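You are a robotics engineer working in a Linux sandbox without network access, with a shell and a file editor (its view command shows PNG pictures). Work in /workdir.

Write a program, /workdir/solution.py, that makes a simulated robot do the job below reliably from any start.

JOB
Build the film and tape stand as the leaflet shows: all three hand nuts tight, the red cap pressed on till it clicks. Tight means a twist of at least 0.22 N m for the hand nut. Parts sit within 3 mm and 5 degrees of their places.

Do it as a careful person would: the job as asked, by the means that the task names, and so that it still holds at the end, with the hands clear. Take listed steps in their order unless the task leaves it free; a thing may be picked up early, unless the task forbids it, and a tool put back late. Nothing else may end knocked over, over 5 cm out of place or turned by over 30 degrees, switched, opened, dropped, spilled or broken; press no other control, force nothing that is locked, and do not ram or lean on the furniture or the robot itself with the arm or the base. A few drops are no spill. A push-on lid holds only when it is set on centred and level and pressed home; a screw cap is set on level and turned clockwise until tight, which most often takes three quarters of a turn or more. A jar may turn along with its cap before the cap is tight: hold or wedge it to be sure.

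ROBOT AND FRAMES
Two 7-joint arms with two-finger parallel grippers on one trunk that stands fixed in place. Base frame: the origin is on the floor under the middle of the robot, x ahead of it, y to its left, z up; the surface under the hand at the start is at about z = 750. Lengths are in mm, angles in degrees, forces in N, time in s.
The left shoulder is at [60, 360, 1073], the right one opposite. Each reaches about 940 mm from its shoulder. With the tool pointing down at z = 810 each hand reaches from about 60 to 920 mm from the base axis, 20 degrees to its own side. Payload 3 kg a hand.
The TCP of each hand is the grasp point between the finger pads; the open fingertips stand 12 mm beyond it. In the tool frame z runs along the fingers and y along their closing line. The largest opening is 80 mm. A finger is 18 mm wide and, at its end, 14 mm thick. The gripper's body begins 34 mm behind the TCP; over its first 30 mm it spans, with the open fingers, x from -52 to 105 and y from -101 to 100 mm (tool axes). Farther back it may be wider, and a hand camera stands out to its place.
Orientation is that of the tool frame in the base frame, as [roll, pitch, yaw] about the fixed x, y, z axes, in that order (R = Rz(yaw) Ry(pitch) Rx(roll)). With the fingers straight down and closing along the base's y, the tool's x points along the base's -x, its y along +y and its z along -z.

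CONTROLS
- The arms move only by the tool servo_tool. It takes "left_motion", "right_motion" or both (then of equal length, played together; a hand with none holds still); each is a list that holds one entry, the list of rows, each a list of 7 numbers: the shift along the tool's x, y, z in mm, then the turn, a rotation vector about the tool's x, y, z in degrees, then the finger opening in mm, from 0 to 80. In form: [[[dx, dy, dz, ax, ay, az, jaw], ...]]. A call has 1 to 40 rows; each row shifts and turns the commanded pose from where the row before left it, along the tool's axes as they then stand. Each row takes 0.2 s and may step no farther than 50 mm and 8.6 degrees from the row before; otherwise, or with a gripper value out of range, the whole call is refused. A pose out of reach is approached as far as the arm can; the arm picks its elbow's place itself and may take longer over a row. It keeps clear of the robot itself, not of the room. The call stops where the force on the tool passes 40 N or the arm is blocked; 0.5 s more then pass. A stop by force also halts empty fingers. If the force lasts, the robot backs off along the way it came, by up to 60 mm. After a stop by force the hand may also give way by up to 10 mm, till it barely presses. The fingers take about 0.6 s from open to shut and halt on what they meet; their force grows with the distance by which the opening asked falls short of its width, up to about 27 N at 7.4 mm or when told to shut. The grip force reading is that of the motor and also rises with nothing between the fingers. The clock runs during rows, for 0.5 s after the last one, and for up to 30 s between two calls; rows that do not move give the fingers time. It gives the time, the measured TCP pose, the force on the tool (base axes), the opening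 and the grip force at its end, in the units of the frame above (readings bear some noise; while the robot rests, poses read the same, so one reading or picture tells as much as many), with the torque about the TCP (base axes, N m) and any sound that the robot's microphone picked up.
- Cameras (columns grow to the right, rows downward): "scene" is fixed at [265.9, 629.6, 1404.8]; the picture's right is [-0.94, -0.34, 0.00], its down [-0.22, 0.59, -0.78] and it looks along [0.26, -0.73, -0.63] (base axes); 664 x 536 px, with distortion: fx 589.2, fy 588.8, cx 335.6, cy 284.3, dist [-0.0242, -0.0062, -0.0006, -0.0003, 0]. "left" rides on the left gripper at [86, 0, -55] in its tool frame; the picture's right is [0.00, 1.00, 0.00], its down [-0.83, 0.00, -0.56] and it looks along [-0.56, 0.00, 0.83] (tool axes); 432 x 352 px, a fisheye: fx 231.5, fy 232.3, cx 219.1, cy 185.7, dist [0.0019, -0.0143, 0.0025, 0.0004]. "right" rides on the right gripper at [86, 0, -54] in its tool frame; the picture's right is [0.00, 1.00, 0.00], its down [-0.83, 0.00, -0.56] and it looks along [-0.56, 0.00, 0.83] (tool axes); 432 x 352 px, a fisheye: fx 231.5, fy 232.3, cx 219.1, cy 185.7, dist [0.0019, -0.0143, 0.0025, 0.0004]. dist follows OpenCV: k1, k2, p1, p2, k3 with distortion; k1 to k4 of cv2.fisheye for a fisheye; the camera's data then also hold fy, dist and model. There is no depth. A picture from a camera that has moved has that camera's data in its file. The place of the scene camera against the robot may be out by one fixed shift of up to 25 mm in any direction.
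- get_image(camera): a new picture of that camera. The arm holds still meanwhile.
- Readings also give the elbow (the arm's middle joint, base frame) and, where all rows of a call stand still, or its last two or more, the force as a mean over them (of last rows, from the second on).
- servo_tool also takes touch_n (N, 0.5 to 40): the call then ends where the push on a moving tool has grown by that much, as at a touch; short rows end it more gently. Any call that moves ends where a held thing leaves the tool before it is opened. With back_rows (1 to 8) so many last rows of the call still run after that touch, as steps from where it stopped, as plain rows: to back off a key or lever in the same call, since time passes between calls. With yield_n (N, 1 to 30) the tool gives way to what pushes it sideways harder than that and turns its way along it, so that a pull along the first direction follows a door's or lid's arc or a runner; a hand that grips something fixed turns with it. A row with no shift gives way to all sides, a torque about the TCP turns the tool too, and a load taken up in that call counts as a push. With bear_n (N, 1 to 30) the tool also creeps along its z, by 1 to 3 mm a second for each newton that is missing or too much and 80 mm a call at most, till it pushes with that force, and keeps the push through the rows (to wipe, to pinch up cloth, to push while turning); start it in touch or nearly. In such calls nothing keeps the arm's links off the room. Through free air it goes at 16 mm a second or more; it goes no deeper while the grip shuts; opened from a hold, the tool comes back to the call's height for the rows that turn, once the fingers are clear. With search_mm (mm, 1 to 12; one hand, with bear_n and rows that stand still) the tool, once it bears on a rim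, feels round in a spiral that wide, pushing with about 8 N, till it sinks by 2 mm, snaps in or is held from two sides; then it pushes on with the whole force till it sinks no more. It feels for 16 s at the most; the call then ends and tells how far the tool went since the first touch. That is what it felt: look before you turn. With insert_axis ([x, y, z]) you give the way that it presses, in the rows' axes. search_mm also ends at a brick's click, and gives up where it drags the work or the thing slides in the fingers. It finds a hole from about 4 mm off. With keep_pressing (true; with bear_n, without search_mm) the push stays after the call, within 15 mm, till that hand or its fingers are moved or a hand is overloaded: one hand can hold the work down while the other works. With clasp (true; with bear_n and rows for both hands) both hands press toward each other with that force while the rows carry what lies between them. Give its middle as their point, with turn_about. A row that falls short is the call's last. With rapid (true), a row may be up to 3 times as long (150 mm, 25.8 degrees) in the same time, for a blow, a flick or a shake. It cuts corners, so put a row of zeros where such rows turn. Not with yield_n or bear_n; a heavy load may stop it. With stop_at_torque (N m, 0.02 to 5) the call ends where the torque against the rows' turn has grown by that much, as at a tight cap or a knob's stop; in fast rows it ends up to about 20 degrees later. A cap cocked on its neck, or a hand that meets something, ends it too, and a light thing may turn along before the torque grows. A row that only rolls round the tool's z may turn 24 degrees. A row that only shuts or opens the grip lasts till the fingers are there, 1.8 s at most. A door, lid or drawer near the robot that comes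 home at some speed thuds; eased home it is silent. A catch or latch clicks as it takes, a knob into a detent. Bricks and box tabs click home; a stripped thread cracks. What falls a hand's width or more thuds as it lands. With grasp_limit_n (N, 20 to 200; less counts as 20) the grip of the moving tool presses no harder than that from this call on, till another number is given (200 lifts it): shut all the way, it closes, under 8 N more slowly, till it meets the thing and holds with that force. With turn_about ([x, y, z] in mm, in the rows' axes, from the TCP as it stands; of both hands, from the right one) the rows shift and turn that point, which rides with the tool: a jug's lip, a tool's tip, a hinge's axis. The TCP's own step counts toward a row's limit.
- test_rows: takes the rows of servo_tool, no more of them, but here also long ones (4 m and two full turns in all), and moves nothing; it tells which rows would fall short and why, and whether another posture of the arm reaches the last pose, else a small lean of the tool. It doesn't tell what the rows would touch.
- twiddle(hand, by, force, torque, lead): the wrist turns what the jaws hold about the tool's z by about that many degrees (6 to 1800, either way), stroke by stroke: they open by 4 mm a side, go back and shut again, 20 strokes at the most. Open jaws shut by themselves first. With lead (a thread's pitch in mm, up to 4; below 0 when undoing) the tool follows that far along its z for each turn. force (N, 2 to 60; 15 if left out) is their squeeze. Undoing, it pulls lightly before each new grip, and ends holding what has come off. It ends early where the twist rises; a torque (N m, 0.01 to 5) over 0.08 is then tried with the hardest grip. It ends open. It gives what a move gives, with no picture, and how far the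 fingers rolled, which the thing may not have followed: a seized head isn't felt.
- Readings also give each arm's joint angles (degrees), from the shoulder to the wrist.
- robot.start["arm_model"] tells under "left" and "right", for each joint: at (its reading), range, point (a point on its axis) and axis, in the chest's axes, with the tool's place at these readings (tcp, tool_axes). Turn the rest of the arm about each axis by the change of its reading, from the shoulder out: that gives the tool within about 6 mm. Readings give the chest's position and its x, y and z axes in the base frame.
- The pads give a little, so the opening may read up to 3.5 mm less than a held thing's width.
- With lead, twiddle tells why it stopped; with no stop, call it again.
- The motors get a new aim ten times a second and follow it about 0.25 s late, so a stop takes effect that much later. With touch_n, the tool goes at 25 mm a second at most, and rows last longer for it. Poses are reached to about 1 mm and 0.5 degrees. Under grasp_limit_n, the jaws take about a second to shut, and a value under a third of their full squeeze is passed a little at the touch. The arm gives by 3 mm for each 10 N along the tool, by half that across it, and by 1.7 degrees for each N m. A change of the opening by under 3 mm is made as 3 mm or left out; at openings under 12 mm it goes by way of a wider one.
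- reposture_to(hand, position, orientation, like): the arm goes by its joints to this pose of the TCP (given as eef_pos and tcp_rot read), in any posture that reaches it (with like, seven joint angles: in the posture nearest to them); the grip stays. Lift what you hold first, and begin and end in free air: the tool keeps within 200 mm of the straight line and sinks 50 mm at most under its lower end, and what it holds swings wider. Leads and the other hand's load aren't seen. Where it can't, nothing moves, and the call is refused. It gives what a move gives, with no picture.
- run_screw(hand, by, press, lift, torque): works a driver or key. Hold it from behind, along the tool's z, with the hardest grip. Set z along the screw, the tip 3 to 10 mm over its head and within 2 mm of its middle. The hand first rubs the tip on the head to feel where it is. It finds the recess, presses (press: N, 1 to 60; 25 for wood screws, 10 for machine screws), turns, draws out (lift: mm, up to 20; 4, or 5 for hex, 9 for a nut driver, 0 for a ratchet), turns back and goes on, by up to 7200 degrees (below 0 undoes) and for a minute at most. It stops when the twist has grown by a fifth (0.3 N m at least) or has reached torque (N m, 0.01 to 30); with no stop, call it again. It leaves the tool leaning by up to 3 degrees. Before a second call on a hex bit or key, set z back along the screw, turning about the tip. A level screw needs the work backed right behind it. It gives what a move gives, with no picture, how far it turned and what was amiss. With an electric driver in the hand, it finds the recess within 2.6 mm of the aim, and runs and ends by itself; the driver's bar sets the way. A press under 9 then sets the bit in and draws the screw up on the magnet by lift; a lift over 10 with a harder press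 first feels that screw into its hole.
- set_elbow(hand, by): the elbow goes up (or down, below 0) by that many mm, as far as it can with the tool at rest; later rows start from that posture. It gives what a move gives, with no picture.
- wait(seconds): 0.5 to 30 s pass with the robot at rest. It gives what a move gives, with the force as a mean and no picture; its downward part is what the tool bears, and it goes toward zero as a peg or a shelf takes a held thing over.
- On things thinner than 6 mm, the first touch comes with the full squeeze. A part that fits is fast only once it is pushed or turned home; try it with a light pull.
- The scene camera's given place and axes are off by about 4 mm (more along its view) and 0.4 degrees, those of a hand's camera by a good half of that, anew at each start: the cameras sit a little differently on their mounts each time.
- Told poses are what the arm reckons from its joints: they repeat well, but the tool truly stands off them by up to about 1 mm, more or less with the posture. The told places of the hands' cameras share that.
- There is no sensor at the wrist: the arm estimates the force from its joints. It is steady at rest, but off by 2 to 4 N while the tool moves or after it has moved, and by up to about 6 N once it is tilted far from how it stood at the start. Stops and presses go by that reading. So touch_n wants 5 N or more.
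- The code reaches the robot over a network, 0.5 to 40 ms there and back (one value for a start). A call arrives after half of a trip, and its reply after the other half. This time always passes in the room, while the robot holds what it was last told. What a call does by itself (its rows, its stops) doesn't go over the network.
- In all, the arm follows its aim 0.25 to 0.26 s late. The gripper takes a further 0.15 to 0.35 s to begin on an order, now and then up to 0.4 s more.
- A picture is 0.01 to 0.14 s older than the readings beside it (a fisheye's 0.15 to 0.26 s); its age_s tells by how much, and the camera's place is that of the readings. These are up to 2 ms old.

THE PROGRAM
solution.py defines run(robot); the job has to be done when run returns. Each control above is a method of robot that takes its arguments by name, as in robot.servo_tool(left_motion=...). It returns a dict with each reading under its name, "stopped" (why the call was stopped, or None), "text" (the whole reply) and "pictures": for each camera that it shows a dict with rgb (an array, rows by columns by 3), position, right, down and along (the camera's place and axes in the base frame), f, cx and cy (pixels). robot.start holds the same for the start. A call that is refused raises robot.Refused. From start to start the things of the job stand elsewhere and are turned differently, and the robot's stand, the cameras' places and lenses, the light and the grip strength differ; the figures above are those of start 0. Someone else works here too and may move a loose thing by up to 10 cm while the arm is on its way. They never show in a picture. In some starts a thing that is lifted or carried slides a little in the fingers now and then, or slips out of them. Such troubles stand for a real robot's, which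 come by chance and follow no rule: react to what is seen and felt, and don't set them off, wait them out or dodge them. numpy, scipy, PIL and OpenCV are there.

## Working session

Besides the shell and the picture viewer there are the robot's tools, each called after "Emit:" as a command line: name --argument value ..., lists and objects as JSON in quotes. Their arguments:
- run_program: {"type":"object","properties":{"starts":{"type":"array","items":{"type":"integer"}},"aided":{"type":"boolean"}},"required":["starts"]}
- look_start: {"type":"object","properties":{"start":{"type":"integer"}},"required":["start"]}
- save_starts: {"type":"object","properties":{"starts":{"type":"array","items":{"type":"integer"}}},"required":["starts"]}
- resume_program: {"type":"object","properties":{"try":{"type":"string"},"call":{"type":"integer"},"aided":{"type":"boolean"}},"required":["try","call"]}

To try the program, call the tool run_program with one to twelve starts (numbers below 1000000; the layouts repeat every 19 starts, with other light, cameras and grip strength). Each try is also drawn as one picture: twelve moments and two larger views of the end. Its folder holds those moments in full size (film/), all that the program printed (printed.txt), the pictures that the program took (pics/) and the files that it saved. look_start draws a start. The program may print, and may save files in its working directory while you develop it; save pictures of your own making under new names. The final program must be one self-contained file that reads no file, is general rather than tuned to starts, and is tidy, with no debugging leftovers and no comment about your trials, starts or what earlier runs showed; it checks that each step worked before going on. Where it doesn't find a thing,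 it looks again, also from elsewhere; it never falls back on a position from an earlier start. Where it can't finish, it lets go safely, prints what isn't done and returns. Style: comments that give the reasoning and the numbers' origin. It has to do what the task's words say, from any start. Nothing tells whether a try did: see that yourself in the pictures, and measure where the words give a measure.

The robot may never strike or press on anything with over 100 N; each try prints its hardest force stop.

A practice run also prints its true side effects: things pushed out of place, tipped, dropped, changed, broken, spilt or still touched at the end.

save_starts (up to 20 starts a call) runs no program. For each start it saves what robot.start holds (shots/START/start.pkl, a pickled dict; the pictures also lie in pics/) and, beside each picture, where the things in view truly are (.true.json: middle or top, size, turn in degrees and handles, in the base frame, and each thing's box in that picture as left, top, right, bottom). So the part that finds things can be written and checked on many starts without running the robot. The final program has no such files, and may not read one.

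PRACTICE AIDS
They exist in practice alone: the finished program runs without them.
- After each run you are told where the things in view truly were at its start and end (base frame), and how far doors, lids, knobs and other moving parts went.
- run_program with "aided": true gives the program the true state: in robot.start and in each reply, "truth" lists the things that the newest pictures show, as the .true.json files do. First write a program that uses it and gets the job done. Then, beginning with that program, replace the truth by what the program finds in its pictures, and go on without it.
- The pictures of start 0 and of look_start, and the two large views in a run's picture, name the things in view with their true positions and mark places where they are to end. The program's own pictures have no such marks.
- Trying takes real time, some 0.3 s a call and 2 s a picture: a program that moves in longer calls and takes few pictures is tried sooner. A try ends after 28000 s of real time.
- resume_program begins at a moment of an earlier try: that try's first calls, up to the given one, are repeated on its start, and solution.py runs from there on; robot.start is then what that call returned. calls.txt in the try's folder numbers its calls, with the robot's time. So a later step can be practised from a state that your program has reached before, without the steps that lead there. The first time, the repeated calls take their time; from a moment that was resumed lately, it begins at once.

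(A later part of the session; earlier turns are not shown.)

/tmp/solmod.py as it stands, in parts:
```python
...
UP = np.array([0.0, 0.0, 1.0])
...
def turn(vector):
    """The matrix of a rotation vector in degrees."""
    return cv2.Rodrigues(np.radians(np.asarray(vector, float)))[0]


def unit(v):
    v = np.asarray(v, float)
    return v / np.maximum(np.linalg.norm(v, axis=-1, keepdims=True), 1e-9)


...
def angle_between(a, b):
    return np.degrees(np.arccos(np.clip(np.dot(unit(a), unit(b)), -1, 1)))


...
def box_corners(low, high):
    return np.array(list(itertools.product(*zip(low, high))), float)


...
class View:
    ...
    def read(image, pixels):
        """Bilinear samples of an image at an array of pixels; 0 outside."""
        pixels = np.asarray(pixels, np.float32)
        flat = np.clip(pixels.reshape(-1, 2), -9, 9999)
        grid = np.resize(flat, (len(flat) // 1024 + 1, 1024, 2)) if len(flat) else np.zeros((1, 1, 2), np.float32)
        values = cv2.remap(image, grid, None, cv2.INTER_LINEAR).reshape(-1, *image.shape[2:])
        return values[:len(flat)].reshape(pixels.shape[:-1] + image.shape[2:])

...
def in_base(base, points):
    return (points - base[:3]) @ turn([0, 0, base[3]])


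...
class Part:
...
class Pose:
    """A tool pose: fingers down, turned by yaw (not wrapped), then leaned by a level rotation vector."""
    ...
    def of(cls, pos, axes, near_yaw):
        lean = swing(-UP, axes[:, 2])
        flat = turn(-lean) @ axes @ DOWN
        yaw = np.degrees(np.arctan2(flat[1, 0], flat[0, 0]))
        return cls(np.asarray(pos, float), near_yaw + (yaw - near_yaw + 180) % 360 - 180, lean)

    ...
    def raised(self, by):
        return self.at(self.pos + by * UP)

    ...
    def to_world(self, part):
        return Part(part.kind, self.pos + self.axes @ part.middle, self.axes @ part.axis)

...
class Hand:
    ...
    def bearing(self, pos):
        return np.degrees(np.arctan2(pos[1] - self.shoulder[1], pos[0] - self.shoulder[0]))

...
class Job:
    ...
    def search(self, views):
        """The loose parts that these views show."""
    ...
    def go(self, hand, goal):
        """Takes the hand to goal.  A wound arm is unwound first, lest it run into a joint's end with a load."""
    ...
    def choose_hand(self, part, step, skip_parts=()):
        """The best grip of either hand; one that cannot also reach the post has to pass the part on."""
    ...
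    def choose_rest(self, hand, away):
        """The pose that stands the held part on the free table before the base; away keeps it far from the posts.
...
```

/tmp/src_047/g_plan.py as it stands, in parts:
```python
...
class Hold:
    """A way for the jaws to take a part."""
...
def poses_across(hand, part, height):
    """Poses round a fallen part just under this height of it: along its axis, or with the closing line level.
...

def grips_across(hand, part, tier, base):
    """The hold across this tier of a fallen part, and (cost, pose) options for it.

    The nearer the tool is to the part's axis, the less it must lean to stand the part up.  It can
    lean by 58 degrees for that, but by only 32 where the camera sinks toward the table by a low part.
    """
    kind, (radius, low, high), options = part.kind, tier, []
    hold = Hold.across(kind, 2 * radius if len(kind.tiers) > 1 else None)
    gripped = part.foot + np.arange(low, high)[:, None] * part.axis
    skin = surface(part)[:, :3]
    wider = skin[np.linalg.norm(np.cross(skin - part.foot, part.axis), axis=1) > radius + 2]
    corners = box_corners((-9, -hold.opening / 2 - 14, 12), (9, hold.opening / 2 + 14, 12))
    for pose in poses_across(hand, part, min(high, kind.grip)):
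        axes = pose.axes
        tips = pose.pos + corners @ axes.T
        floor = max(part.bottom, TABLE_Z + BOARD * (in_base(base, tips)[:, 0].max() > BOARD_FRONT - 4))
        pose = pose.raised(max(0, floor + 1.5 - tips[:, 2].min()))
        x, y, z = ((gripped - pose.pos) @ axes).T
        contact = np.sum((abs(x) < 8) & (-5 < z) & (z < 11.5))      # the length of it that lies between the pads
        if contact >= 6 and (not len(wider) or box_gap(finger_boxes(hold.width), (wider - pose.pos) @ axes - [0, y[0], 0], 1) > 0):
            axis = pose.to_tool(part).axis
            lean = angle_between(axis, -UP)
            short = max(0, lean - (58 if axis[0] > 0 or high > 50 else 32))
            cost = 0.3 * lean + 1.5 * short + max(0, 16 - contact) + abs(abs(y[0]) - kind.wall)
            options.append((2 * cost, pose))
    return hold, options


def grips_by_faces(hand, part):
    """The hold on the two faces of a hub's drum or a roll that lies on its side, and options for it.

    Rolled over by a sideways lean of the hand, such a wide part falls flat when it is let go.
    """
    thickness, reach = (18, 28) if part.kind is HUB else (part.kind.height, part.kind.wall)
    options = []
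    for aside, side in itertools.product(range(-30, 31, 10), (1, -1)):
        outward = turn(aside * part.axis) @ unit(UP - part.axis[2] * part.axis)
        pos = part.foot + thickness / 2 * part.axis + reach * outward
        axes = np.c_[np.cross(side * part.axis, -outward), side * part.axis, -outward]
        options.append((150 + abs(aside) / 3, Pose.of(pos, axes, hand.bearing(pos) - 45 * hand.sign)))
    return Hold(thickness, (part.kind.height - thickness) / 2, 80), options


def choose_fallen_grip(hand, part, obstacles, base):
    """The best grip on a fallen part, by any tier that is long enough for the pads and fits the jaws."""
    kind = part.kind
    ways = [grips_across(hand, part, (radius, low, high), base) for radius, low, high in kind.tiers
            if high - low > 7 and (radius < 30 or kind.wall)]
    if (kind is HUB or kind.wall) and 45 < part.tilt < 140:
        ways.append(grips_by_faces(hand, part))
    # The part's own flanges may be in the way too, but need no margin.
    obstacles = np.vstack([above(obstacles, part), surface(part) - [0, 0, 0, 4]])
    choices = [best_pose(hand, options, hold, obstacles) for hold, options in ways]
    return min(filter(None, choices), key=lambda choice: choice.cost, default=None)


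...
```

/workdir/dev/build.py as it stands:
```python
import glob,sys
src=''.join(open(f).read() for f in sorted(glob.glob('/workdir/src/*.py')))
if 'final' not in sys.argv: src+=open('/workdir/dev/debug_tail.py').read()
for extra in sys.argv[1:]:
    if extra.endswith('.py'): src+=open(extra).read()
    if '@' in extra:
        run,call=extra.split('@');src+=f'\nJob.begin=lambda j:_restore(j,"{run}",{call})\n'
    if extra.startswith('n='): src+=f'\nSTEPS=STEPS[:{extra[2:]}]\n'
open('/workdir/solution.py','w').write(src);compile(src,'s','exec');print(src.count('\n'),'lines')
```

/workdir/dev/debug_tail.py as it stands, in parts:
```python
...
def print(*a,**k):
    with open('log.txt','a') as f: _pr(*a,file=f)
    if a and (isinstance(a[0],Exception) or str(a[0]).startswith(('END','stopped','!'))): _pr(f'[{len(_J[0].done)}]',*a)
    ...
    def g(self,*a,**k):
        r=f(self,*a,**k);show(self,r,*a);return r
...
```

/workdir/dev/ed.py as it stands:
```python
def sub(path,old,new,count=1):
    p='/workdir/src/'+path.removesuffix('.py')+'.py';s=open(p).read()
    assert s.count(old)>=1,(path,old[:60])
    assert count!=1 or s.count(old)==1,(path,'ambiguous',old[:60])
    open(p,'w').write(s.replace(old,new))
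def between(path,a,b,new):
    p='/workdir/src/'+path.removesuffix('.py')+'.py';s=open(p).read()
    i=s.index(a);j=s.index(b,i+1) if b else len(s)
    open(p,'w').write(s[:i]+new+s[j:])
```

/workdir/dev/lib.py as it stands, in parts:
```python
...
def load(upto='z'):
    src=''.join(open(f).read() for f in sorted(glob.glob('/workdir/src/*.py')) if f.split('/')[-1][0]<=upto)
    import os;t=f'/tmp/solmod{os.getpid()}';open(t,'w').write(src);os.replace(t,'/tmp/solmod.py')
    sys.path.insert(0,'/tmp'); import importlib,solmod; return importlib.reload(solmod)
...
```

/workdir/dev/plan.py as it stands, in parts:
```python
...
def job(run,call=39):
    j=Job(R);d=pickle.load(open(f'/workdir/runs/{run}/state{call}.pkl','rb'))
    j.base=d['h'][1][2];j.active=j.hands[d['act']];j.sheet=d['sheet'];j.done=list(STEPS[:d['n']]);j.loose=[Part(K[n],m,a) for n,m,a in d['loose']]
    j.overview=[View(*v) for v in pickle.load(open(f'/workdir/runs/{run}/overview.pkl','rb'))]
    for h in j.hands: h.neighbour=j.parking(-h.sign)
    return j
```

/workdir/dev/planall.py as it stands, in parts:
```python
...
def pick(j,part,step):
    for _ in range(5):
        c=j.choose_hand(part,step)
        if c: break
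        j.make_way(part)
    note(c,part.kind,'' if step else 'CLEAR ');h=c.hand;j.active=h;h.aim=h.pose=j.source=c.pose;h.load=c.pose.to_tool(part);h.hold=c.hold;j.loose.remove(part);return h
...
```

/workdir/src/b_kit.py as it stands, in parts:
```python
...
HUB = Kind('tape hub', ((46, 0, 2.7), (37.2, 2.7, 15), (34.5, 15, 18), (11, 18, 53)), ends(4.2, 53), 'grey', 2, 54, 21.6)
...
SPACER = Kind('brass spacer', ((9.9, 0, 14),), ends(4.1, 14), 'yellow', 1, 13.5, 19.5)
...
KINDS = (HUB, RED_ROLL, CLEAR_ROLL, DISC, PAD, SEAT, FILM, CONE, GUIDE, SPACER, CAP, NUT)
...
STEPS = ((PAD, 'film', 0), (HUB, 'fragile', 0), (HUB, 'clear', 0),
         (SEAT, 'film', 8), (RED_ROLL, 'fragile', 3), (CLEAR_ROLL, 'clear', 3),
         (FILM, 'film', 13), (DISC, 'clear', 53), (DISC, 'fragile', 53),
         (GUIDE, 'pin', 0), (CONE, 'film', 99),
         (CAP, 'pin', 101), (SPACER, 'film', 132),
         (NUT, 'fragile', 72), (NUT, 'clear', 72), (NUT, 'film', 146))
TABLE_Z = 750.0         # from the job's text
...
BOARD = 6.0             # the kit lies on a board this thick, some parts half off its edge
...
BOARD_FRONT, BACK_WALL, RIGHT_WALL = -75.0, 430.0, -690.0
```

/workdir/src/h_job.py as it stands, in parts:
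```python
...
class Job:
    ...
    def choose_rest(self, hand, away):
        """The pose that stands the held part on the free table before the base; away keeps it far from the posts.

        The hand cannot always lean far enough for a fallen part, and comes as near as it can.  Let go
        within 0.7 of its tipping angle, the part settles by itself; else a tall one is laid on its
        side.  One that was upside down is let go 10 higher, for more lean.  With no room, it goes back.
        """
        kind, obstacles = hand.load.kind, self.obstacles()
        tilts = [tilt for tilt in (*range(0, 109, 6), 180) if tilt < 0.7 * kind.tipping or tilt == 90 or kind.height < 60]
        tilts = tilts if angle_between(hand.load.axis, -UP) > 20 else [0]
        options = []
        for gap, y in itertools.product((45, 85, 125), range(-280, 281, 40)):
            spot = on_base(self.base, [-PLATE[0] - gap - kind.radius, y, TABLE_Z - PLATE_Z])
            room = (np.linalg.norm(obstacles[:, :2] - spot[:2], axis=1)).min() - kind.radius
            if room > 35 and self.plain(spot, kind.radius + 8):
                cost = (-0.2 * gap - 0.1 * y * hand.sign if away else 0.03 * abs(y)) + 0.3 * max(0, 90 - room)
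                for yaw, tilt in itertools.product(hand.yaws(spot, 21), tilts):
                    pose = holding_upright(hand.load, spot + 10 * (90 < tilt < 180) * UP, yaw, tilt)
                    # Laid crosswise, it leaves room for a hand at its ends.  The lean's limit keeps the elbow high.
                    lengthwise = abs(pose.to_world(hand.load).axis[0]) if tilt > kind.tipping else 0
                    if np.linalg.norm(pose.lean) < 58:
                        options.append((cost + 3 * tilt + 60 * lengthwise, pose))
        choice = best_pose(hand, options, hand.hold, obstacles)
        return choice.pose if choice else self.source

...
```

```bash
cd /workdir && cat dev/debug_tail.py; sed -n 1,80p src/e_parts.py
```

```text
# ======== DEV ONLY ========
import pickle as _pk, time as _tm, traceback as _tb, os as _os
np.set_printoptions(precision=1, suppress=True, linewidth=220)
_J=[0];_LOG=[];_S=[0];_T=[0,0];_N=[0];_E=[999,0]
_pr=print
def print(*a,**k):
    with open('log.txt','a') as f: _pr(*a,file=f)
    if a and (isinstance(a[0],Exception) or str(a[0]).startswith(('END','stopped','!'))): _pr(f'[{len(_J[0].done)}]',*a)
def _f(p): return f'{p.kind.name} m={p.middle} ax={np.round(p.axis*57.3,1)[:2]} r={p.rating:.2f}'
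_mv=Hand.move
def _move(self,*g,**o):
    r=_mv(self,*g,**o);_T[0]=r['time_s']
    q=r[self.side+'_joint angles']
    if self.side=='right' and _J[0].base is not None:
        gap=r['right_elbow'][1]-_J[0].base[1]+700
        if gap<_E[0]: _E[:]=gap,_N[0]
    if abs(q[4])>60 or 'out of reach' in r['text']: print('    JOINTS',q,[l[:170] for l in r['text'].split('\n') if 'reach' in l])
    if o.get('touch_n') or o.get('bear_n') or r['stopped'] or r.get('heard') or not g:
        print(f"    {self.side[0]} t={r['time_s']:.0f} c{_N[0]} {'touch' if o.get('touch_n') else 'search' if o.get('search_mm') else 'bear' if o.get('bear_n') else 'move' if g else 'jaw'} {self.pose.pos} y{self.pose.yaw:.0f} F{np.array(r[self.side+'_force'])} w{self.width} g{r[self.side+'_gripper_force']}",(r['stopped'] or '')[-60:],r.get('heard') or '')
    return r
Hand.move=_move
_tw=Hand.twiddle
def _twid(self,**o):
    r=_tw(self,**o);print(f"    twiddle t={r['time_s']:.0f} c{_N[0]}",self.pose.pos,r.get('fingers rolled'),r.get('strokes'),r[self.side+'_wrist_torque'],r['stopped'],r.get('heard') or '');return r
Hand.twiddle=_twid
_lk=Hand.look
def _look(self):
    v=_lk(self);v.n=len(_LOG)
    _LOG.append(dict(side=self.side,pic=v.picture,pos=v.tcp,R=v.axes,jaw=self.width,mount=self.mount,wood=self.wood,base=_J[0].base,done=len(_J[0].done),call=_N[0],
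        load=self.load and (self.load.kind.name,self.load.middle.copy(),self.load.axis.copy()),truth=getattr(self.robot,'last_truth',None)))
    return v
Hand.look=_look
_ini=Job.__init__
def _init(s,r): _ini(s,r);_J[0]=s
Job.__init__=_init
def _wrap(name,show,Job=Job):
    f=getattr(Job,name)
    def g(self,*a,**k):
        r=f(self,*a,**k);show(self,r,*a);return r
    setattr(Job,name,g)
_wrap('begin',lambda j,r:print('BEGIN',j.base,[h.mount for h in j.hands],j.sheet,len(j.loose),'c',_N[0]))
_wrap('survey',lambda j,r:print('SURVEY',len(j.loose),'of',sum(j.wanted().values()),[k.name for k in KINDS if j.missing(k)],'\n   ',[(p.kind.name,*p.middle.round().astype(int).tolist()) for p in j.loose]))
_wrap('approach',lambda j,r,p,s:print(f'  grip v{len(_LOG)-1} {r.hand.side} {_f(p)} tcp={r.pose.pos} yaw={r.pose.yaw:.0f} lean={r.pose.lean[:2]} w{r.hold.width:.0f} spare={r.hand.spare_reach(r.pose):.0f}'))
_wrap('measure_load',lambda h,v:print(f'  load v{v.n} foot={h.load.foot} ax={np.round(h.load.axis*57.3,1)[:2]} r={judge([v],h.held).rating:.2f}'),Hand)
_wrap('follow_base',lambda j,r,h,v:print(f'  base v{v.n}',j.base.round(1),'' if r else 'LOST'))
_wrap('height_on_post',lambda j,r,s:print('RISE',r and round(r,1)))
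_wrap('set_down',lambda j,r,h:print('SETDOWN',_f(j.loose[-1])))
_mt=Job.mount
def _mount(self,step,*a):
    print(f'STEP {len(self.done)} {step[0].name} {step[1]} t={_T[0]:.0f} c{_N[0]} cpu={_tm.process_time():.0f} resume@{_S[0]}');_save(self);return _mt(self,step,*a)
Job.mount=_mount
def _save(j):
    if not _os.path.exists('overview.pkl'): _pk.dump([(v.picture,v.tcp,v.axes,80,np.zeros(6),v.wood) for v in j.overview],open('overview.pkl','wb'))
    _pk.dump(dict(base=j.base,h=[(h.mount,h.wood,j.base,h.jaw) for h in j.hands],act=j.hands.index(j.active),sheet=j.sheet,n=len(j.done),
        loose=[(p.kind.name,p.middle,p.axis) for p in j.loose]),open(f'state{_S[0]}.pkl','wb'))
def _restore(j,run,call):
    d=_pk.load(open(f'/workdir/runs/{run}/state{call}.pkl','rb'));K={k.name:k for k in KINDS};_N[0]=_S[0]=call
    for h,v in zip(j.hands,d['h']): h.mount,h.wood,j.base,h.jaw=v
    j.active=j.hands[d['act']];j.sheet=d['sheet'];j.done=list(STEPS[:d['n']]);j.loose=[Part(K[n],m,a) for n,m,a in d['loose']]
    for h in j.hands: h.neighbour=j.parking(-h.sign)
    j.overview=[View(*v) for v in _pk.load(open(f'/workdir/runs/{run}/overview.pkl','rb'))]
class _Rob:
    def __init__(s,r): s._r=r
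    def __getattr__(s,n):
        a=getattr(s._r,n)
        if n in('servo_tool','get_image','twiddle','test_rows','wait','reposture_to','set_elbow'):
            def f(**k):
                _N[0]+=1;r=a(**k)
                if n!='get_image': _S[0]=_N[0]
                if n=='reposture_to': print('  reposture',r['stopped'])
                if n=='servo_tool' and r['stopped'] and 'touch_n' not in k and 'bear_n' not in k or n=='servo_tool' and '40 N' in str(r['stopped']): print('! STOP c',_N[0],str(r['stopped'] or r['text'])[:110])
                if n=='get_image': s.last_truth=r.get('truth')
                return r
            return f
        return a
_run=run
def run(robot):
    try: _run(_Rob(robot))
    except Exception: _tb.print_exc(file=__import__('sys').stdout)
    finally: _pk.dump(_LOG,open('views.pkl','wb'));print('END t',_T[0],'calls',_N[0],'pics',len(_LOG),'cpu',round(_tm.process_time()),'elbow',np.round(_E))
_aw=any_way_up
def any_way_up(views,kind,spot,*a):
    p=_aw(views,kind,spot,*a);print(f'  anyway v{[v.n for v in views]} {spot} -> {_f(p)} t{p.tilt:.0f} e{p.evidence:.0f}');return p
_wrap('choose_rest',lambda j,r,h,a:print(f'  rest {r.pos} y{r.yaw:.0f} lean{r.lean[:2]} tilt {r.to_world(h.load).tilt:.0f}'))
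# ---------------------------------------------------------------------------------------------
# Finding and measuring parts
# ---------------------------------------------------------------------------------------------

@dataclass(eq=False)
class Part:
    kind: Kind
    middle: np.ndarray
    axis: np.ndarray = field(default_factory=UP.copy)
    rating: float = 0.0
    evidence: float = 0.0

    @property
    def frame(self):
        return turn(swing(UP, self.axis))

    @property
    def foot(self):
        return self.middle - self.axis * self.kind.height / 2

    @property
    def tilt(self):
        return angle_between(self.axis, UP)

    @property
    def bottom(self):
        """The height of its lowest point."""
        return self.foot[2] + min(z * self.axis[2] - radius * np.hypot(*self.axis[:2])
                                  for radius, *heights in self.kind.tiers for z in heights)


def part_outline(view, kind, middle, frame):
    """Visible points and tangents in the part's own axes, about 2.5 pixels apart."""
    eye = (view.eye - middle) @ frame + UP * kind.height / 2
    points, tangents = round_outline(kind.tiers, kind.rings, eye, 2.5 * np.linalg.norm(eye) / view.focal[0])
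    return points - UP * kind.height / 2, tangents


def fit_part(views, part, spread, reaches=(3, 2, 1.5), frame=None):
    """The part's pose refined; spread is the prior on its shift along and tilt about the frame's axes."""
    frame = part.frame if frame is None else frame

    def pose(p):
        return part.middle + frame @ p[:3], frame @ turn([p[3], p[4], 0])

    def to_pixels(view, p, points):
        middle, axes = pose(p)
        return view.project(middle + points @ axes.T)

    p, _ = fit_outline(views, lambda view, p: part_outline(view, part.kind, *pose(p)), to_pixels,
                       np.zeros(5), spread, reaches)
    middle, axes = pose(p)
    return Part(part.kind, middle, axes[:, 2])


def match(view, part, shifts=((0, 0),)):
    """How well the part, moved by each of these pixel shifts, explains the picture.

    The rating adds the mean strength of the edges along the outline (about 0.7 on a real part)
    and half the step of its colour across the silhouette (about 0.4).  The evidence sums the same
    over all points, less what chance gives, so that the shape that explains the most wins.
    Also returns the share of the outline that is in view.
    """
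    kind, frame = part.kind, part.frame
    points, tangents = part_outline(view, kind, part.middle, frame)
    pixels = view.project(part.middle + points @ frame.T)
    normals = edge_normals(pixels, view.project(part.middle + (points + 0.2 * tangents) @ frame.T))
    eye = (view.eye - part.foot) @ frame
    inward = sum(side * ray_hits(kind.tiers, eye, eye + view.rays(pixels + 1.5 * side * normals) @ frame)
                 for side in (1, -1))
    moved = pixels + np.asarray(shifts, float)[:, None]
    shown = view.shows(moved)
    rim = inward != 0
    step, colour = 2.0 * (inward[:, None] * normals)[rim], view.colour(kind.colour)
    edges = (view.edge_strength(moved, normals) * shown).sum(1)
    rise = ((view.read(colour, moved[:, rim] + step) - view.read(colour, moved[:, rim] - step)) * shown[:, rim]).sum(1)
    count, rim_count = shown.sum(1), shown[:, rim].sum(1)
    rating = edges / np.maximum(count, 0.3 * len(rim)) + 0.5 * rise / np.maximum(rim_count, 0.3 * rim.sum() + 1)
    return rating, edges - 0.4 * count + 0.5 * (rise - 0.3 * rim_count), shown.mean(1)
```

```bash
cd /workdir && for d in runs/04[5-9]_* runs/050_*; do python3 - "$d" <<'E'
import sys,re
d=sys.argv[1]
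try: L=open(d+'/log.txt').read().split('\n')
except: sys.exit()
for i,l in enumerate(L):
    if l.startswith('  grip') and 'brake pad' in l:
        m=re.search(r'm=\[(.*?)\].*tcp=\[(.*?)\].*lean=\[(.*?)\]',l);mid=list(map(float,m[1].split()));t=list(map(float,m[2].split()))
        j=next(k for k in range(i+1,len(L)) if 'touch' in L[k]);z=float(re.search(r'\[(.*?)\]',L[j])[1].split()[2])
        k=next(k for k in range(j+1,len(L)) if ' jaw ' in L[k]);z2=float(re.search(r'\[(.*?)\]',L[k])[1].split()[2]);w=re.search(r' w(\S+) g(\S+)',L[k])
        ld=next((L[k] for k in range(j,min(j+6,len(L))) if 'load' in L[k]),'')
        f=re.search(r'foot=\[(.*?)\]',ld)
        print(d[5:],'foot',round(mid[2]-4,1),'plan',t[2],'dz',round(z-t[2],1),round(z2-t[2],1),'w',w[1],w[2],'lean',m[3],'load',f and f[1])
E
done
```

```text
045_start76 foot 749.9 plan 765.2 dz 0.3 0.7 w 40.3 10.8 lean  15.6 -12.5 load  5.2  1.5 15.3
045_start76 foot 749.8 plan 762.8 dz 0.5 0.6 w 39.6 19.0 lean  0. -0. load -0.3 -0.3 13.4
045_start77 foot 755.9 plan 768.9 dz -0.1 0.2 w 40.9 16.5 lean  0. -0. load -1.  -1.  13.3
045_start78 foot 754.4 plan 768.9 dz -0.1 0.6 w 38.1 14.1 lean -2.8 -0.2 load -3.3  0.5 15.1
045_start78 foot 749.4 plan 762.4 dz 0.0 0.2 w 38.4 15.0 lean  0. -0. load  0.   0.6 12.9
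045_start81 foot 755.7 plan 768.7 dz -0.3 0.0 w 39.2 17.4 lean  0. -0. load -0.5 -0.2 13.2
045_start82 foot 750.0 plan 763.0 dz 0.4 -0.1 w 40.6 17.8 lean  0. -0. load -1.6 -0.5 13.2
045_start83 foot 749.8 plan 764.6 dz 0.4 0.4 w 40.3 14.3 lean   6.7 -12.3 load  2.  -1.2 14.8
045_start83 foot 749.7 plan 762.7 dz 0.2 0.5 w 40.3 14.6 lean  0. -0. load -0.4 -1.  13.1
045_start86 foot 749.2 plan 762.2 dz 0.1 0.3 w 38.6 14.5 lean -0. -0. load -0.4  0.7 12.6
045_start87 foot 750.6 plan 763.6 dz 0.1 0.3 w 40.9 9.4 lean  0. -0. load  0.4  1.1 13.9
045_start87 foot 765.7 plan 781.1 dz 0.8 1.0 w 38.6 17.5 lean  4.5 19.5 load  4.3 -0.1 15.6
045_start87 foot 749.9 plan 762.9 dz 0.0 -0.1 w 41.2 10.0 lean  0. -0. load -0.6 -0.2 12.9
045_start88 foot 756.2 plan 769.2 dz -0.4 0.0 w 38.1 17.0 lean  0. -0. load  0.7  0.3 13.4
045_start89 foot 756.3 plan 769.3 dz 0.1 0.2 w 40.8 16.1 lean  0. -0. load  0.  -0.4 13. 
045_start90 foot 755.0 plan 768.0 dz 0.5 0.6 w 39.6 17.4 lean  0. -0. load -0.3  0.6 13.6
045_start91 foot 749.6 plan 764.4 dz -0.3 -0.2 w 40.8 10.2 lean 12.8 -5.6 load  3.7  1.8 13.5
045_start91 foot 749.9 plan 762.9 dz 0.1 0.3 w 40.2 12.4 lean  0. -0. load  0.   0.4 12.6
047_start100 foot 755.8 plan 768.8 dz -0.2 0.0 w 41.4 9.2 lean  0. -0. load  0.2 -0.3 12.6
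047_start101 foot 750.0 plan 763.0 dz 0.4 0.5 w 39.3 17.3 lean  0. -0. load -0.2  1.3 14.1
047_start102 foot 749.2 plan 764.0 dz -0.2 -0.2 w 40.9 14.8 lean   6.7 -12.3 load  3.   0.2 14.2
047_start102 foot 749.5 plan 762.5 dz -0.2 0.0 w 39.9 14.0 lean 0. 0. load -1.1 -0.1 12.6
047_start103 foot 750.7 plan 766.7 dz 0.2 0.5 w 39.1 14.3 lean   0.7 -32.  load -8.7  0.4 15.3
047_start103 foot 749.9 plan 762.9 dz 0.3 0.4 w 40.3 16.2 lean  0. -0. load -0.7 -0.  13.3
047_start104 foot 755.3 plan 768.3 dz 0.4 0.8 w 41.0 17.5 lean  0. -0. load  0.5  1.9 13. 
047_start92 foot 749.7 plan 762.7 dz -0.1 0.4 w 39.6 14.5 lean -0. -0. load  0.   0.  13.3
047_start93 foot 749.6 plan 762.6 dz 0.3 0.7 w 41.9 10.5 lean  0. -0. load -0.3  1.3 13.3
047_start95 foot 749.6 plan 765.0 dz 0.0 0.2 w 40.6 10.6 lean 17.7 -9.4 load  5.7  0.8 14.2
047_start95 foot 749.3 plan 762.3 dz 0.3 0.8 w 37.1 19.6 lean  0. -0. load -0.   0.4 13.9
047_start96 foot 755.1 plan 768.1 dz 0.2 0.7 w 40.7 13.4 lean  0. -0. load  0.2  1.  13.3
047_start97 foot 749.4 plan 764.8 dz 0.1 0.2 w 39.4 12.0 lean   2.5 -19.8 load -4.6  0.9 14.7
047_start97 foot 749.9 plan 762.9 dz 0.6 0.1 w 39.6 11.7 lean  0. -0. load -1.4  0.8 13. 
047_start98 foot 750.0 plan 764.8 dz -0.2 -0.1 w 38.2 14.8 lean   1.6 -13.9 load  3.1  0.7 14.8
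047_start98 foot 748.4 plan 761.4 dz 1.3 1.5 w 38.2 15.8 lean  0. -0. load  0.6 -1.  13.9
047_start99 foot 755.3 plan 770.1 dz -0.1 -0.1 w 40.6 12.3 lean -10.5  -9.2 load -3.4 -0.7 14. 
047_start99 foot 749.1 plan 762.1 dz 0.4 0.7 w 39.6 13.7 lean  0. -0. load  0.1 -1.2 13. 
049_start105 foot 751.9 plan 764.9 dz 1.7 1.7 w 41.1 11.8 lean -3.8  4.1 load  1.5 -0.3 14.3
049_start105 foot 749.9 plan 762.9 dz -0.1 0.0 w 37.7 17.3 lean -0. -0. load  0.2  0.1 12.9
049_start105 foot 750.0 plan 763.0 dz -0.3 0.2 w 40.6 11.6 lean  0. -0. load -0.4  0.2 12.7
049_start106 foot 749.6 plan 762.6 dz 1.1 1.0 w 41.1 10.4 lean  0. -0. load  0.4  1.7 13.9
049_start107 foot 755.9 plan 768.9 dz -0.3 -0.1 w 36.7 18.2 lean  0. -0. load -0.1  1.2 12.8
049_start108 foot 756.1 plan 769.1 dz -0.1 0.2 w 37.2 20.5 lean -0. -0. load  0.6 -0.3 12.9
049_start109 foot 755.1 plan 768.1 dz 0.4 0.8 w 37.7 16.2 lean  0. -0. load  0.6  0.9 13.2
049_start110 foot 749.7 plan 764.5 dz 0.1 0.3 w 40.6 18.9 lean 12.9 -5.5 load  3.5 -0.6 14.7
049_start110 foot 749.4 plan 762.4 dz 0.2 0.5 w 40.3 12.9 lean -0. -0. load  0.2 -0.2 13.3
049_start111 foot 750.2 plan 765.1 dz -0.2 -0.1 w 39.3 12.0 lean   7.8 -11.7 load  3.7 -0.9 14.6
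049_start111 foot 749.5 plan 762.5 dz 0.2 0.3 w 39.3 11.7 lean  0. -0. load  0.1 -0.  13. 
049_start112 foot 749.6 plan 762.6 dz 0.5 0.8 w 41.0 13.3 lean  0. -0. load -0.4  0.7 13.3
049_start113 foot 749.2 plan 762.2 dz -0.1 0.0 w 37.5 18.7 lean -0. -0. load  0.4  1.5 12.4
049_start120 foot 749.9 plan 762.9 dz 0.2 0.6 w 40.9 9.3 lean  0. -0. load -0.5  0.7 13.4
049_start121 foot 750.0 plan 764.8 dz -0.3 -0.2 w 38.0 17.4 lean   6.7 -12.3 load  3.7 -0.2 13.6
049_start121 foot 749.9 plan 762.9 dz -0.1 0.2 w 39.3 16.7 lean 0. 0. load -0.2 -0.7 12.8
049_start122 foot 750.1 plan 765.8 dz 0.0 0.1 w 38.5 14.6 lean  -4.5 -25.6 load -6.9 -0.9 15.2
049_start122 foot 750.2 plan 763.2 dz -0.3 0.1 w 40.0 13.3 lean -0. -0. load -0.4 -0.7 13. 
050_start113 foot 749.3 plan 762.3 dz -0.2 0.1 w 37.5 19.1 lean -0. -0. load -0.2  1.5 12.5
050_start120 foot 750.6 plan 763.6 dz 0.3 0.7 w 39.5 12.4 lean  0. -0. load -1.   0.8 14.4
050_start120 foot 750.0 plan 763.0 dz -0.6 -0.6 w 59.1 0.0 lean  0. -0. load None
050_start120 foot 749.7 plan 762.7 dz 0.2 0.7 w 37.8 16.0 lean  0. -0. load -1.8 -0.9 13.5
050_start28 foot 755.7 plan 768.7 dz 0.6 0.7 w 39.6 13.1 lean  0. -0. load  0.2  0.9 13.4
050_start65 foot 751.2 plan 767.2 dz 0.0 0.3 w 37.7 17.0 lean   8.3 -37.1 load -11.2   0.5  14. 
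050_start65 foot 749.3 plan 762.3 dz 1.6 1.8 w 40.8 10.7 lean  0. -0. load  0.5 -1.1 14.6
050_start66 foot 755.4 plan 768.4 dz -0.1 0.2 w 39.3 14.9 lean  0. -0. load  0.   1.9 12.7
050_start70 foot 755.5 plan 768.5 dz -0.1 0.2 w 39.0 15.9 lean -0. -0. load -0.7  0.7 13.9
050_start72 foot 749.0 plan 763.8 dz 0.2 0.2 w 37.9 17.3 lean 12.8 -5.6 load  3.1 -0.9 14.1
050_start72 foot 749.7 plan 762.7 dz 0.4 0.5 w 37.4 19.3 lean  0. -0. load -0.4  0.4 13.5
050_start76 foot 749.8 plan 765.1 dz 0.2 0.5 w 40.3 10.8 lean  15.6 -12.5 load  5.1  1.1 15. 
050_start76 foot 749.6 plan 762.6 dz 0.0 0.3 w 40.6 10.4 lean  0. -0. load -0.8 -0.5 12.7
050_start77 foot 755.4 plan 768.4 dz 0.1 0.2 w 39.9 15.3 lean  0. -0. load -0.5 -0.8 12.9
050_start84 foot 750.0 plan 766.0 dz -0.1 0.0 w 38.9 20.3 lean   6.8 -31.3 load -10.1  -0.7  14. 
050_start84 foot 749.3 plan 762.3 dz 0.1 0.3 w 39.4 17.7 lean -0. -0. load -0.5 -0.8 12.9
```

```bash
cd /workdir && cp -r src /tmp/src_050 && cat > /tmp/e1.py <<'E'
from ed import *
sub('g_plan','''def grips_across(hand, part, tier, base):''','''def off_floor(pose, hold, part, base):
    """The pose, raised where the open fingertips would come within 1.5 of what the part lies on or of the board."""
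    tips = pose.pos + box_corners((-9, -hold.opening / 2 - 14, 12), (9, hold.opening / 2 + 14, 12)) @ pose.axes.T
    floor = max(part.bottom, TABLE_Z + BOARD * (in_base(base, tips)[:, 0].max() > BOARD_FRONT - 4))
    return pose.raised(max(0, floor + 1.5 - tips[:, 2].min()))


def grips_across(hand, part, tier, base):''')
sub('g_plan','''    corners = box_corners((-9, -hold.opening / 2 - 14, 12), (9, hold.opening / 2 + 14, 12))
    for pose in poses_across(hand, part, min(high, kind.grip)):
        axes = pose.axes
        tips = pose.pos + corners @ axes.T
        floor = max(part.bottom, TABLE_Z + BOARD * (in_base(base, tips)[:, 0].max() > BOARD_FRONT - 4))
        pose = pose.raised(max(0, floor + 1.5 - tips[:, 2].min()))
''','''    for pose in poses_across(hand, part, min(high, kind.grip)):
        pose, axes = off_floor(pose, hold, part, base), pose.axes
''')
s=open('/workdir/src/g_plan.py').read()
a=s.index('def grips_by_faces');b=s.index('def choose_fallen_grip')
s=s[:a]+'''def grips_by_faces(hand, part, base):
    """The hold on the two faces of a part that lies on its side, of a hub on those of its drum, and options for it.

    Rolled over by a sideways lean of the hand, a wide part falls flat when it is let go.  A small
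    one can at least be carried out of a corner.
    """
    kind, options = part.kind, []
    thickness, reach = (18, 28) if kind is HUB else (kind.height, kind.wall)
    hold = Hold(thickness, (kind.height - thickness) / 2, thickness + 18 if kind.small else 80)
    for aside, side in itertools.product(range(-30, 31, 10), (1, -1)):
        outward = turn(aside * part.axis) @ unit(UP - part.axis[2] * part.axis)
        pos = part.foot + thickness / 2 * part.axis + reach * outward
        axes = np.c_[np.cross(side * part.axis, -outward), side * part.axis, -outward]
        pose = Pose.of(pos, axes, hand.bearing(pos) - 45 * hand.sign)
        options.append((150 + abs(aside) / 3, off_floor(pose, hold, part, base)))
    return hold, options


'''+s[b:]
open('/workdir/src/g_plan.py','w').write(s)
sub('g_plan','''    if (kind is HUB or kind.wall) and 45 < part.tilt < 140:
        ways.append(grips_by_faces(hand, part))
''','''    if (kind is HUB or kind.wall) and 45 < part.tilt < 140 or kind.size < 20 and 80 < part.tilt < 100:
        ways.append(grips_by_faces(hand, part, base))
''')
sub('h_job','''        tilts = tilts if angle_between(hand.load.axis, -UP) > 20 else [0]
''','''        if angle_between(hand.load.axis, -UP) < 20:
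            tilts = [0]
        elif kind.small and abs(hand.load.axis[1]) > 0.7:       # held by its faces: a lean would dig a finger in
            tilts = [90]
''')
E
dev/py /tmp/e1.py && python3 dev/build.py && cat > /tmp/t1.py <<'E'
from planall import *
J=job('050_start66',252)
J.loose=[p for p in J.loose if p.kind is not SPACER]
print([(k.name,round(k.size,1)) for k in KINDS])
p=Part(SPACER,np.array([698.5,-179.2,764.3]),unit([-0.21,0.98,0]));J.loose.append(p)
c=J.choose_hand(p,STEPS[12]);print(c and (c.cost,c.hand.side,c.pose,c.hold))
h=J.pick(p,STEPS[12]);print(h.load)
r=J.choose_rest(h,False);print(r,r.to_world(h.load))
q=r.to_world(h.load);h.load=None;J.loose.append(q)
c=J.choose_hand(q,STEPS[12]);print(c and (c.cost,c.hand.side,c.pose,c.hold))
h=J.pick(q,STEPS[12]);r=J.choose_rest(h,False);print(r,r.to_world(h.load))
E
dev/py /tmp/t1.py
```

```text
2091 lines
[('tape hub', np.float64(53.1)), ('red tape roll', np.float64(55.3)), ('clear tape roll', np.float64(55.3)), ('cover disc', np.float64(46.7)), ('brake pad', np.float64(24.1)), ('film seat', np.float64(29.0)), ('black film roll', np.float64(57.0)), ('film cone', np.float64(31.6)), ('film guide', np.float64(51.2)), ('brass spacer', np.float64(12.1)), ('pin cap', np.float64(11.6)), ('hand nut', np.float64(18.7))]
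(np.float64(162.85793627564178), 'right', Pose(pos=array([ 698.5, -179.2,  769.5]), yaw=np.float64(12.094757077012105), lean=array([ 0., -0.,  0.])), Hold(width=14, offset=0.0, opening=32))
Part(kind=Kind(name='brass spacer', tiers=((9.9, 0, 14),), rings=((4.1, 0), (4.1, 14)), colour='yellow', count=1, grip=13.5, width=19.5, wall=0.0, soft=False), middle=array([0. , 0. , 5.2]), axis=array([-0.,  1.,  0.]), rating=0.0, evidence=0.0)
Pose(pos=array([ 327.8, -123.5,  765.3]), yaw=np.float64(-0.40176041615086433), lean=array([ 0., -0.,  0.])) Part(kind=Kind(name='brass spacer', tiers=((9.9, 0, 14),), rings=((4.1, 0), (4.1, 14)), colour='yellow', count=1, grip=13.5, width=19.5, wall=0.0, soft=False), middle=array([ 327.8, -123.5,  760.1]), axis=array([0., 1., 0.]), rating=0.0, evidence=0.0)
(np.float64(112.12517069610315), 'right', Pose(pos=array([ 327.9, -123. ,  766.7]), yaw=np.float64(89.59823958384914), lean=array([-39. ,   0.3,   0. ])), Hold(width=19.5, offset=0.0, opening=41.5))
Pose(pos=array([329.6, -91.4, 764.9]), yaw=np.float64(151.1725719076362), lean=array([10.1, 18.4, -0. ])) Part(kind=Kind(name='brass spacer', tiers=((9.9, 0, 14),), rings=((4.1, 0), (4.1, 14)), colour='yellow', count=1, grip=13.5, width=19.5, wall=0.0, soft=False), middle=array([324.8, -88.8, 761.2]), axis=array([-0.4,  0.2,  0.9]), rating=0.0, evidence=0.0)
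```

```bash
cd /workdir && grep -n "STEP 12" -A14 runs/050_start66/log.txt | cut -c1-170; python3 dev/build.py 050_start66@252 n=13; (dev/py -u dev/planfall.py 5 "film guide,90,20" "black film,90,20" spacer,90,12 cap,90,8 nut,90,8 > /tmp/pf.txt 2>&1 &) ; grep -n "^31[4-8]\|^ *31[4-8]" runs/050_start66/calls.txt | cut -c1-150
```

```text
159:STEP 12 brass spacer film t=525 c253 cpu=40 resume@252
160-  grip v74 right brass spacer m=[ 703.1 -195.9  760.9] ax=[-0.  0.] r=1.21 tcp=[ 703.1 -195.9  767.4] yaw=16 lean=[ 0. -0.] w20 spare=132
161-    r t=537 c257 touch [ 703.9 -196.2  768.4] y16 F[-0.8  0.5  1.2] w41.6 g0.0  
162-    r t=538 c258 jaw [ 703.9 -196.3  768.4] y16 F[-0.7  0.5  1.9] w18.1 g44.1  
163-! STOP c 259 stopped in row 6 (right hand): the held thing left the tool; the commanded pose is now the measured one
164-    r t=540 c259 move [ 703.4 -196.3  818.1] y16 F[-0.3  0.  -2.8] w0.0 g33.9 ng left the tool; the commanded pose is now the measured one 
165-the brass spacer has slipped out of the fingers
166-    r t=541 c260 jaw [ 703.3 -196.2  817.9] y16 F[-0.2  0.1 -2.9] w0.0 g34.3  
167-    r t=542 c261 jaw [ 703.3 -196.2  817.9] y16 F[-0.2  0.  -2.9] w36.0 g0.0  
168-  base v75 [521.7 -90.4 766.1  -0. ] 
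169-  base v76 [522.1 -90.3 766.   -0.1] 
170-  base v77 [522.  -89.9 766.1  -0.1] 
171-RISE None
172-  reposture None
173-  anyway v[94, 95, 96, 97, 98] [ 702.5 -180.1  762.9] -> brass spacer m=[ 698.5 -179.2  764.3] ax=[-12.3  56. ] r=1.09 t89 e183
2095 lines
314:314 641.7 s servo_tool
315:315 641.7 s get_image
316:316 661.4 s servo_tool
317:317 662.5 s servo_tool
318:318 664.3 s servo_tool
```

Emit:
resume_program --try "050_start66" --call 261

```text
start 66: the program ran to its end; ended at 821 s after 129 calls; force stops 1, the hardest at 40 N; side effects: none; picture: runs/051_start66/film.png
truly, at the start (base frame, mm): tape hub middle [523.0, 150.0, 782.0], turned -90.0 degrees; clear tape roll middle [723.0, 293.0, 780.0], turned 40.0 degrees; cover disc middle [513.0, -335.0, 765.0], turned -90.0 degrees; tape hub middle [489.0, 328.0, 782.0], turned 45.0 degrees; red tape roll middle [668.0, 146.0, 780.0], turned -90.0 degrees; cover disc middle [513.0, -459.0, 765.0], turned -90.0 degrees; brake pad middle [710.0, -315.0, 760.0], turned -90.0 degrees; film seat middle [813.0, -439.0, 760.0], turned -156.0 degrees; black film roll middle [652.0, -500.0, 806.0], turned 13.0 degrees; film cone middle [703.0, -93.0, 772.0], turned 159.0 degrees; brass spacer middle [703.0, -196.0, 763.0], turned -94.0 degrees; film guide middle [713.0, -390.0, 806.0], turned -90.0 degrees; pin cap middle [643.0, -85.0, 764.0], turned -103.0 degrees; hand nut middle [637.0, 34.0, 764.0], turned 61.0 degrees; hand nut middle [694.0, 7.0, 764.0], turned 71.0 degrees; hand nut middle [623.0, -230.0, 764.0], turned 19.0 degrees
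truly, at the end (base frame, mm): tape hub middle [524.0, 25.0, 792.0], turned -90.0 degrees; clear tape roll middle [524.0, 25.0, 793.0], turned 43.0 degrees; cover disc middle [524.0, -87.0, 828.0], turned -174.0 degrees; tape hub middle [523.0, -87.0, 792.0], turned 71.0 degrees; red tape roll middle [524.0, -87.0, 793.0], turned -60.0 degrees; cover disc middle [523.0, 26.0, 828.0], turned -70.0 degrees; brake pad middle [537.0, -218.0, 770.0], turned -60.0 degrees; film seat middle [537.0, -219.0, 784.0], turned -155.0 degrees; black film roll middle [537.0, -219.0, 829.0], turned 10.0 degrees; film cone middle [537.0, -218.0, 881.0], turned 161.0 degrees; brass spacer middle [537.0, -218.0, 905.0], turned -43.0 degrees; film guide middle [483.0, -168.0, 816.0], turned -30.0 degrees; pin cap middle [483.0, -168.0, 875.0], turned -72.0 degrees; hand nut middle [637.0, 34.0, 764.0], turned 61.0 degrees; hand nut middle [694.0, 7.0, 764.0], turned 71.0 degrees; hand nut middle [623.0, -230.0, 764.0], turned 19.0 degrees
[12] the brass spacer is no longer where it was
[12] ! STOP c 344 stopped in row 1 (right hand): the force on the tool passed its limit at 40 N (the readings are from after the
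[13] END t 820.5 calls 381 pics 47 cpu 39 elbow [302. 346.]
```

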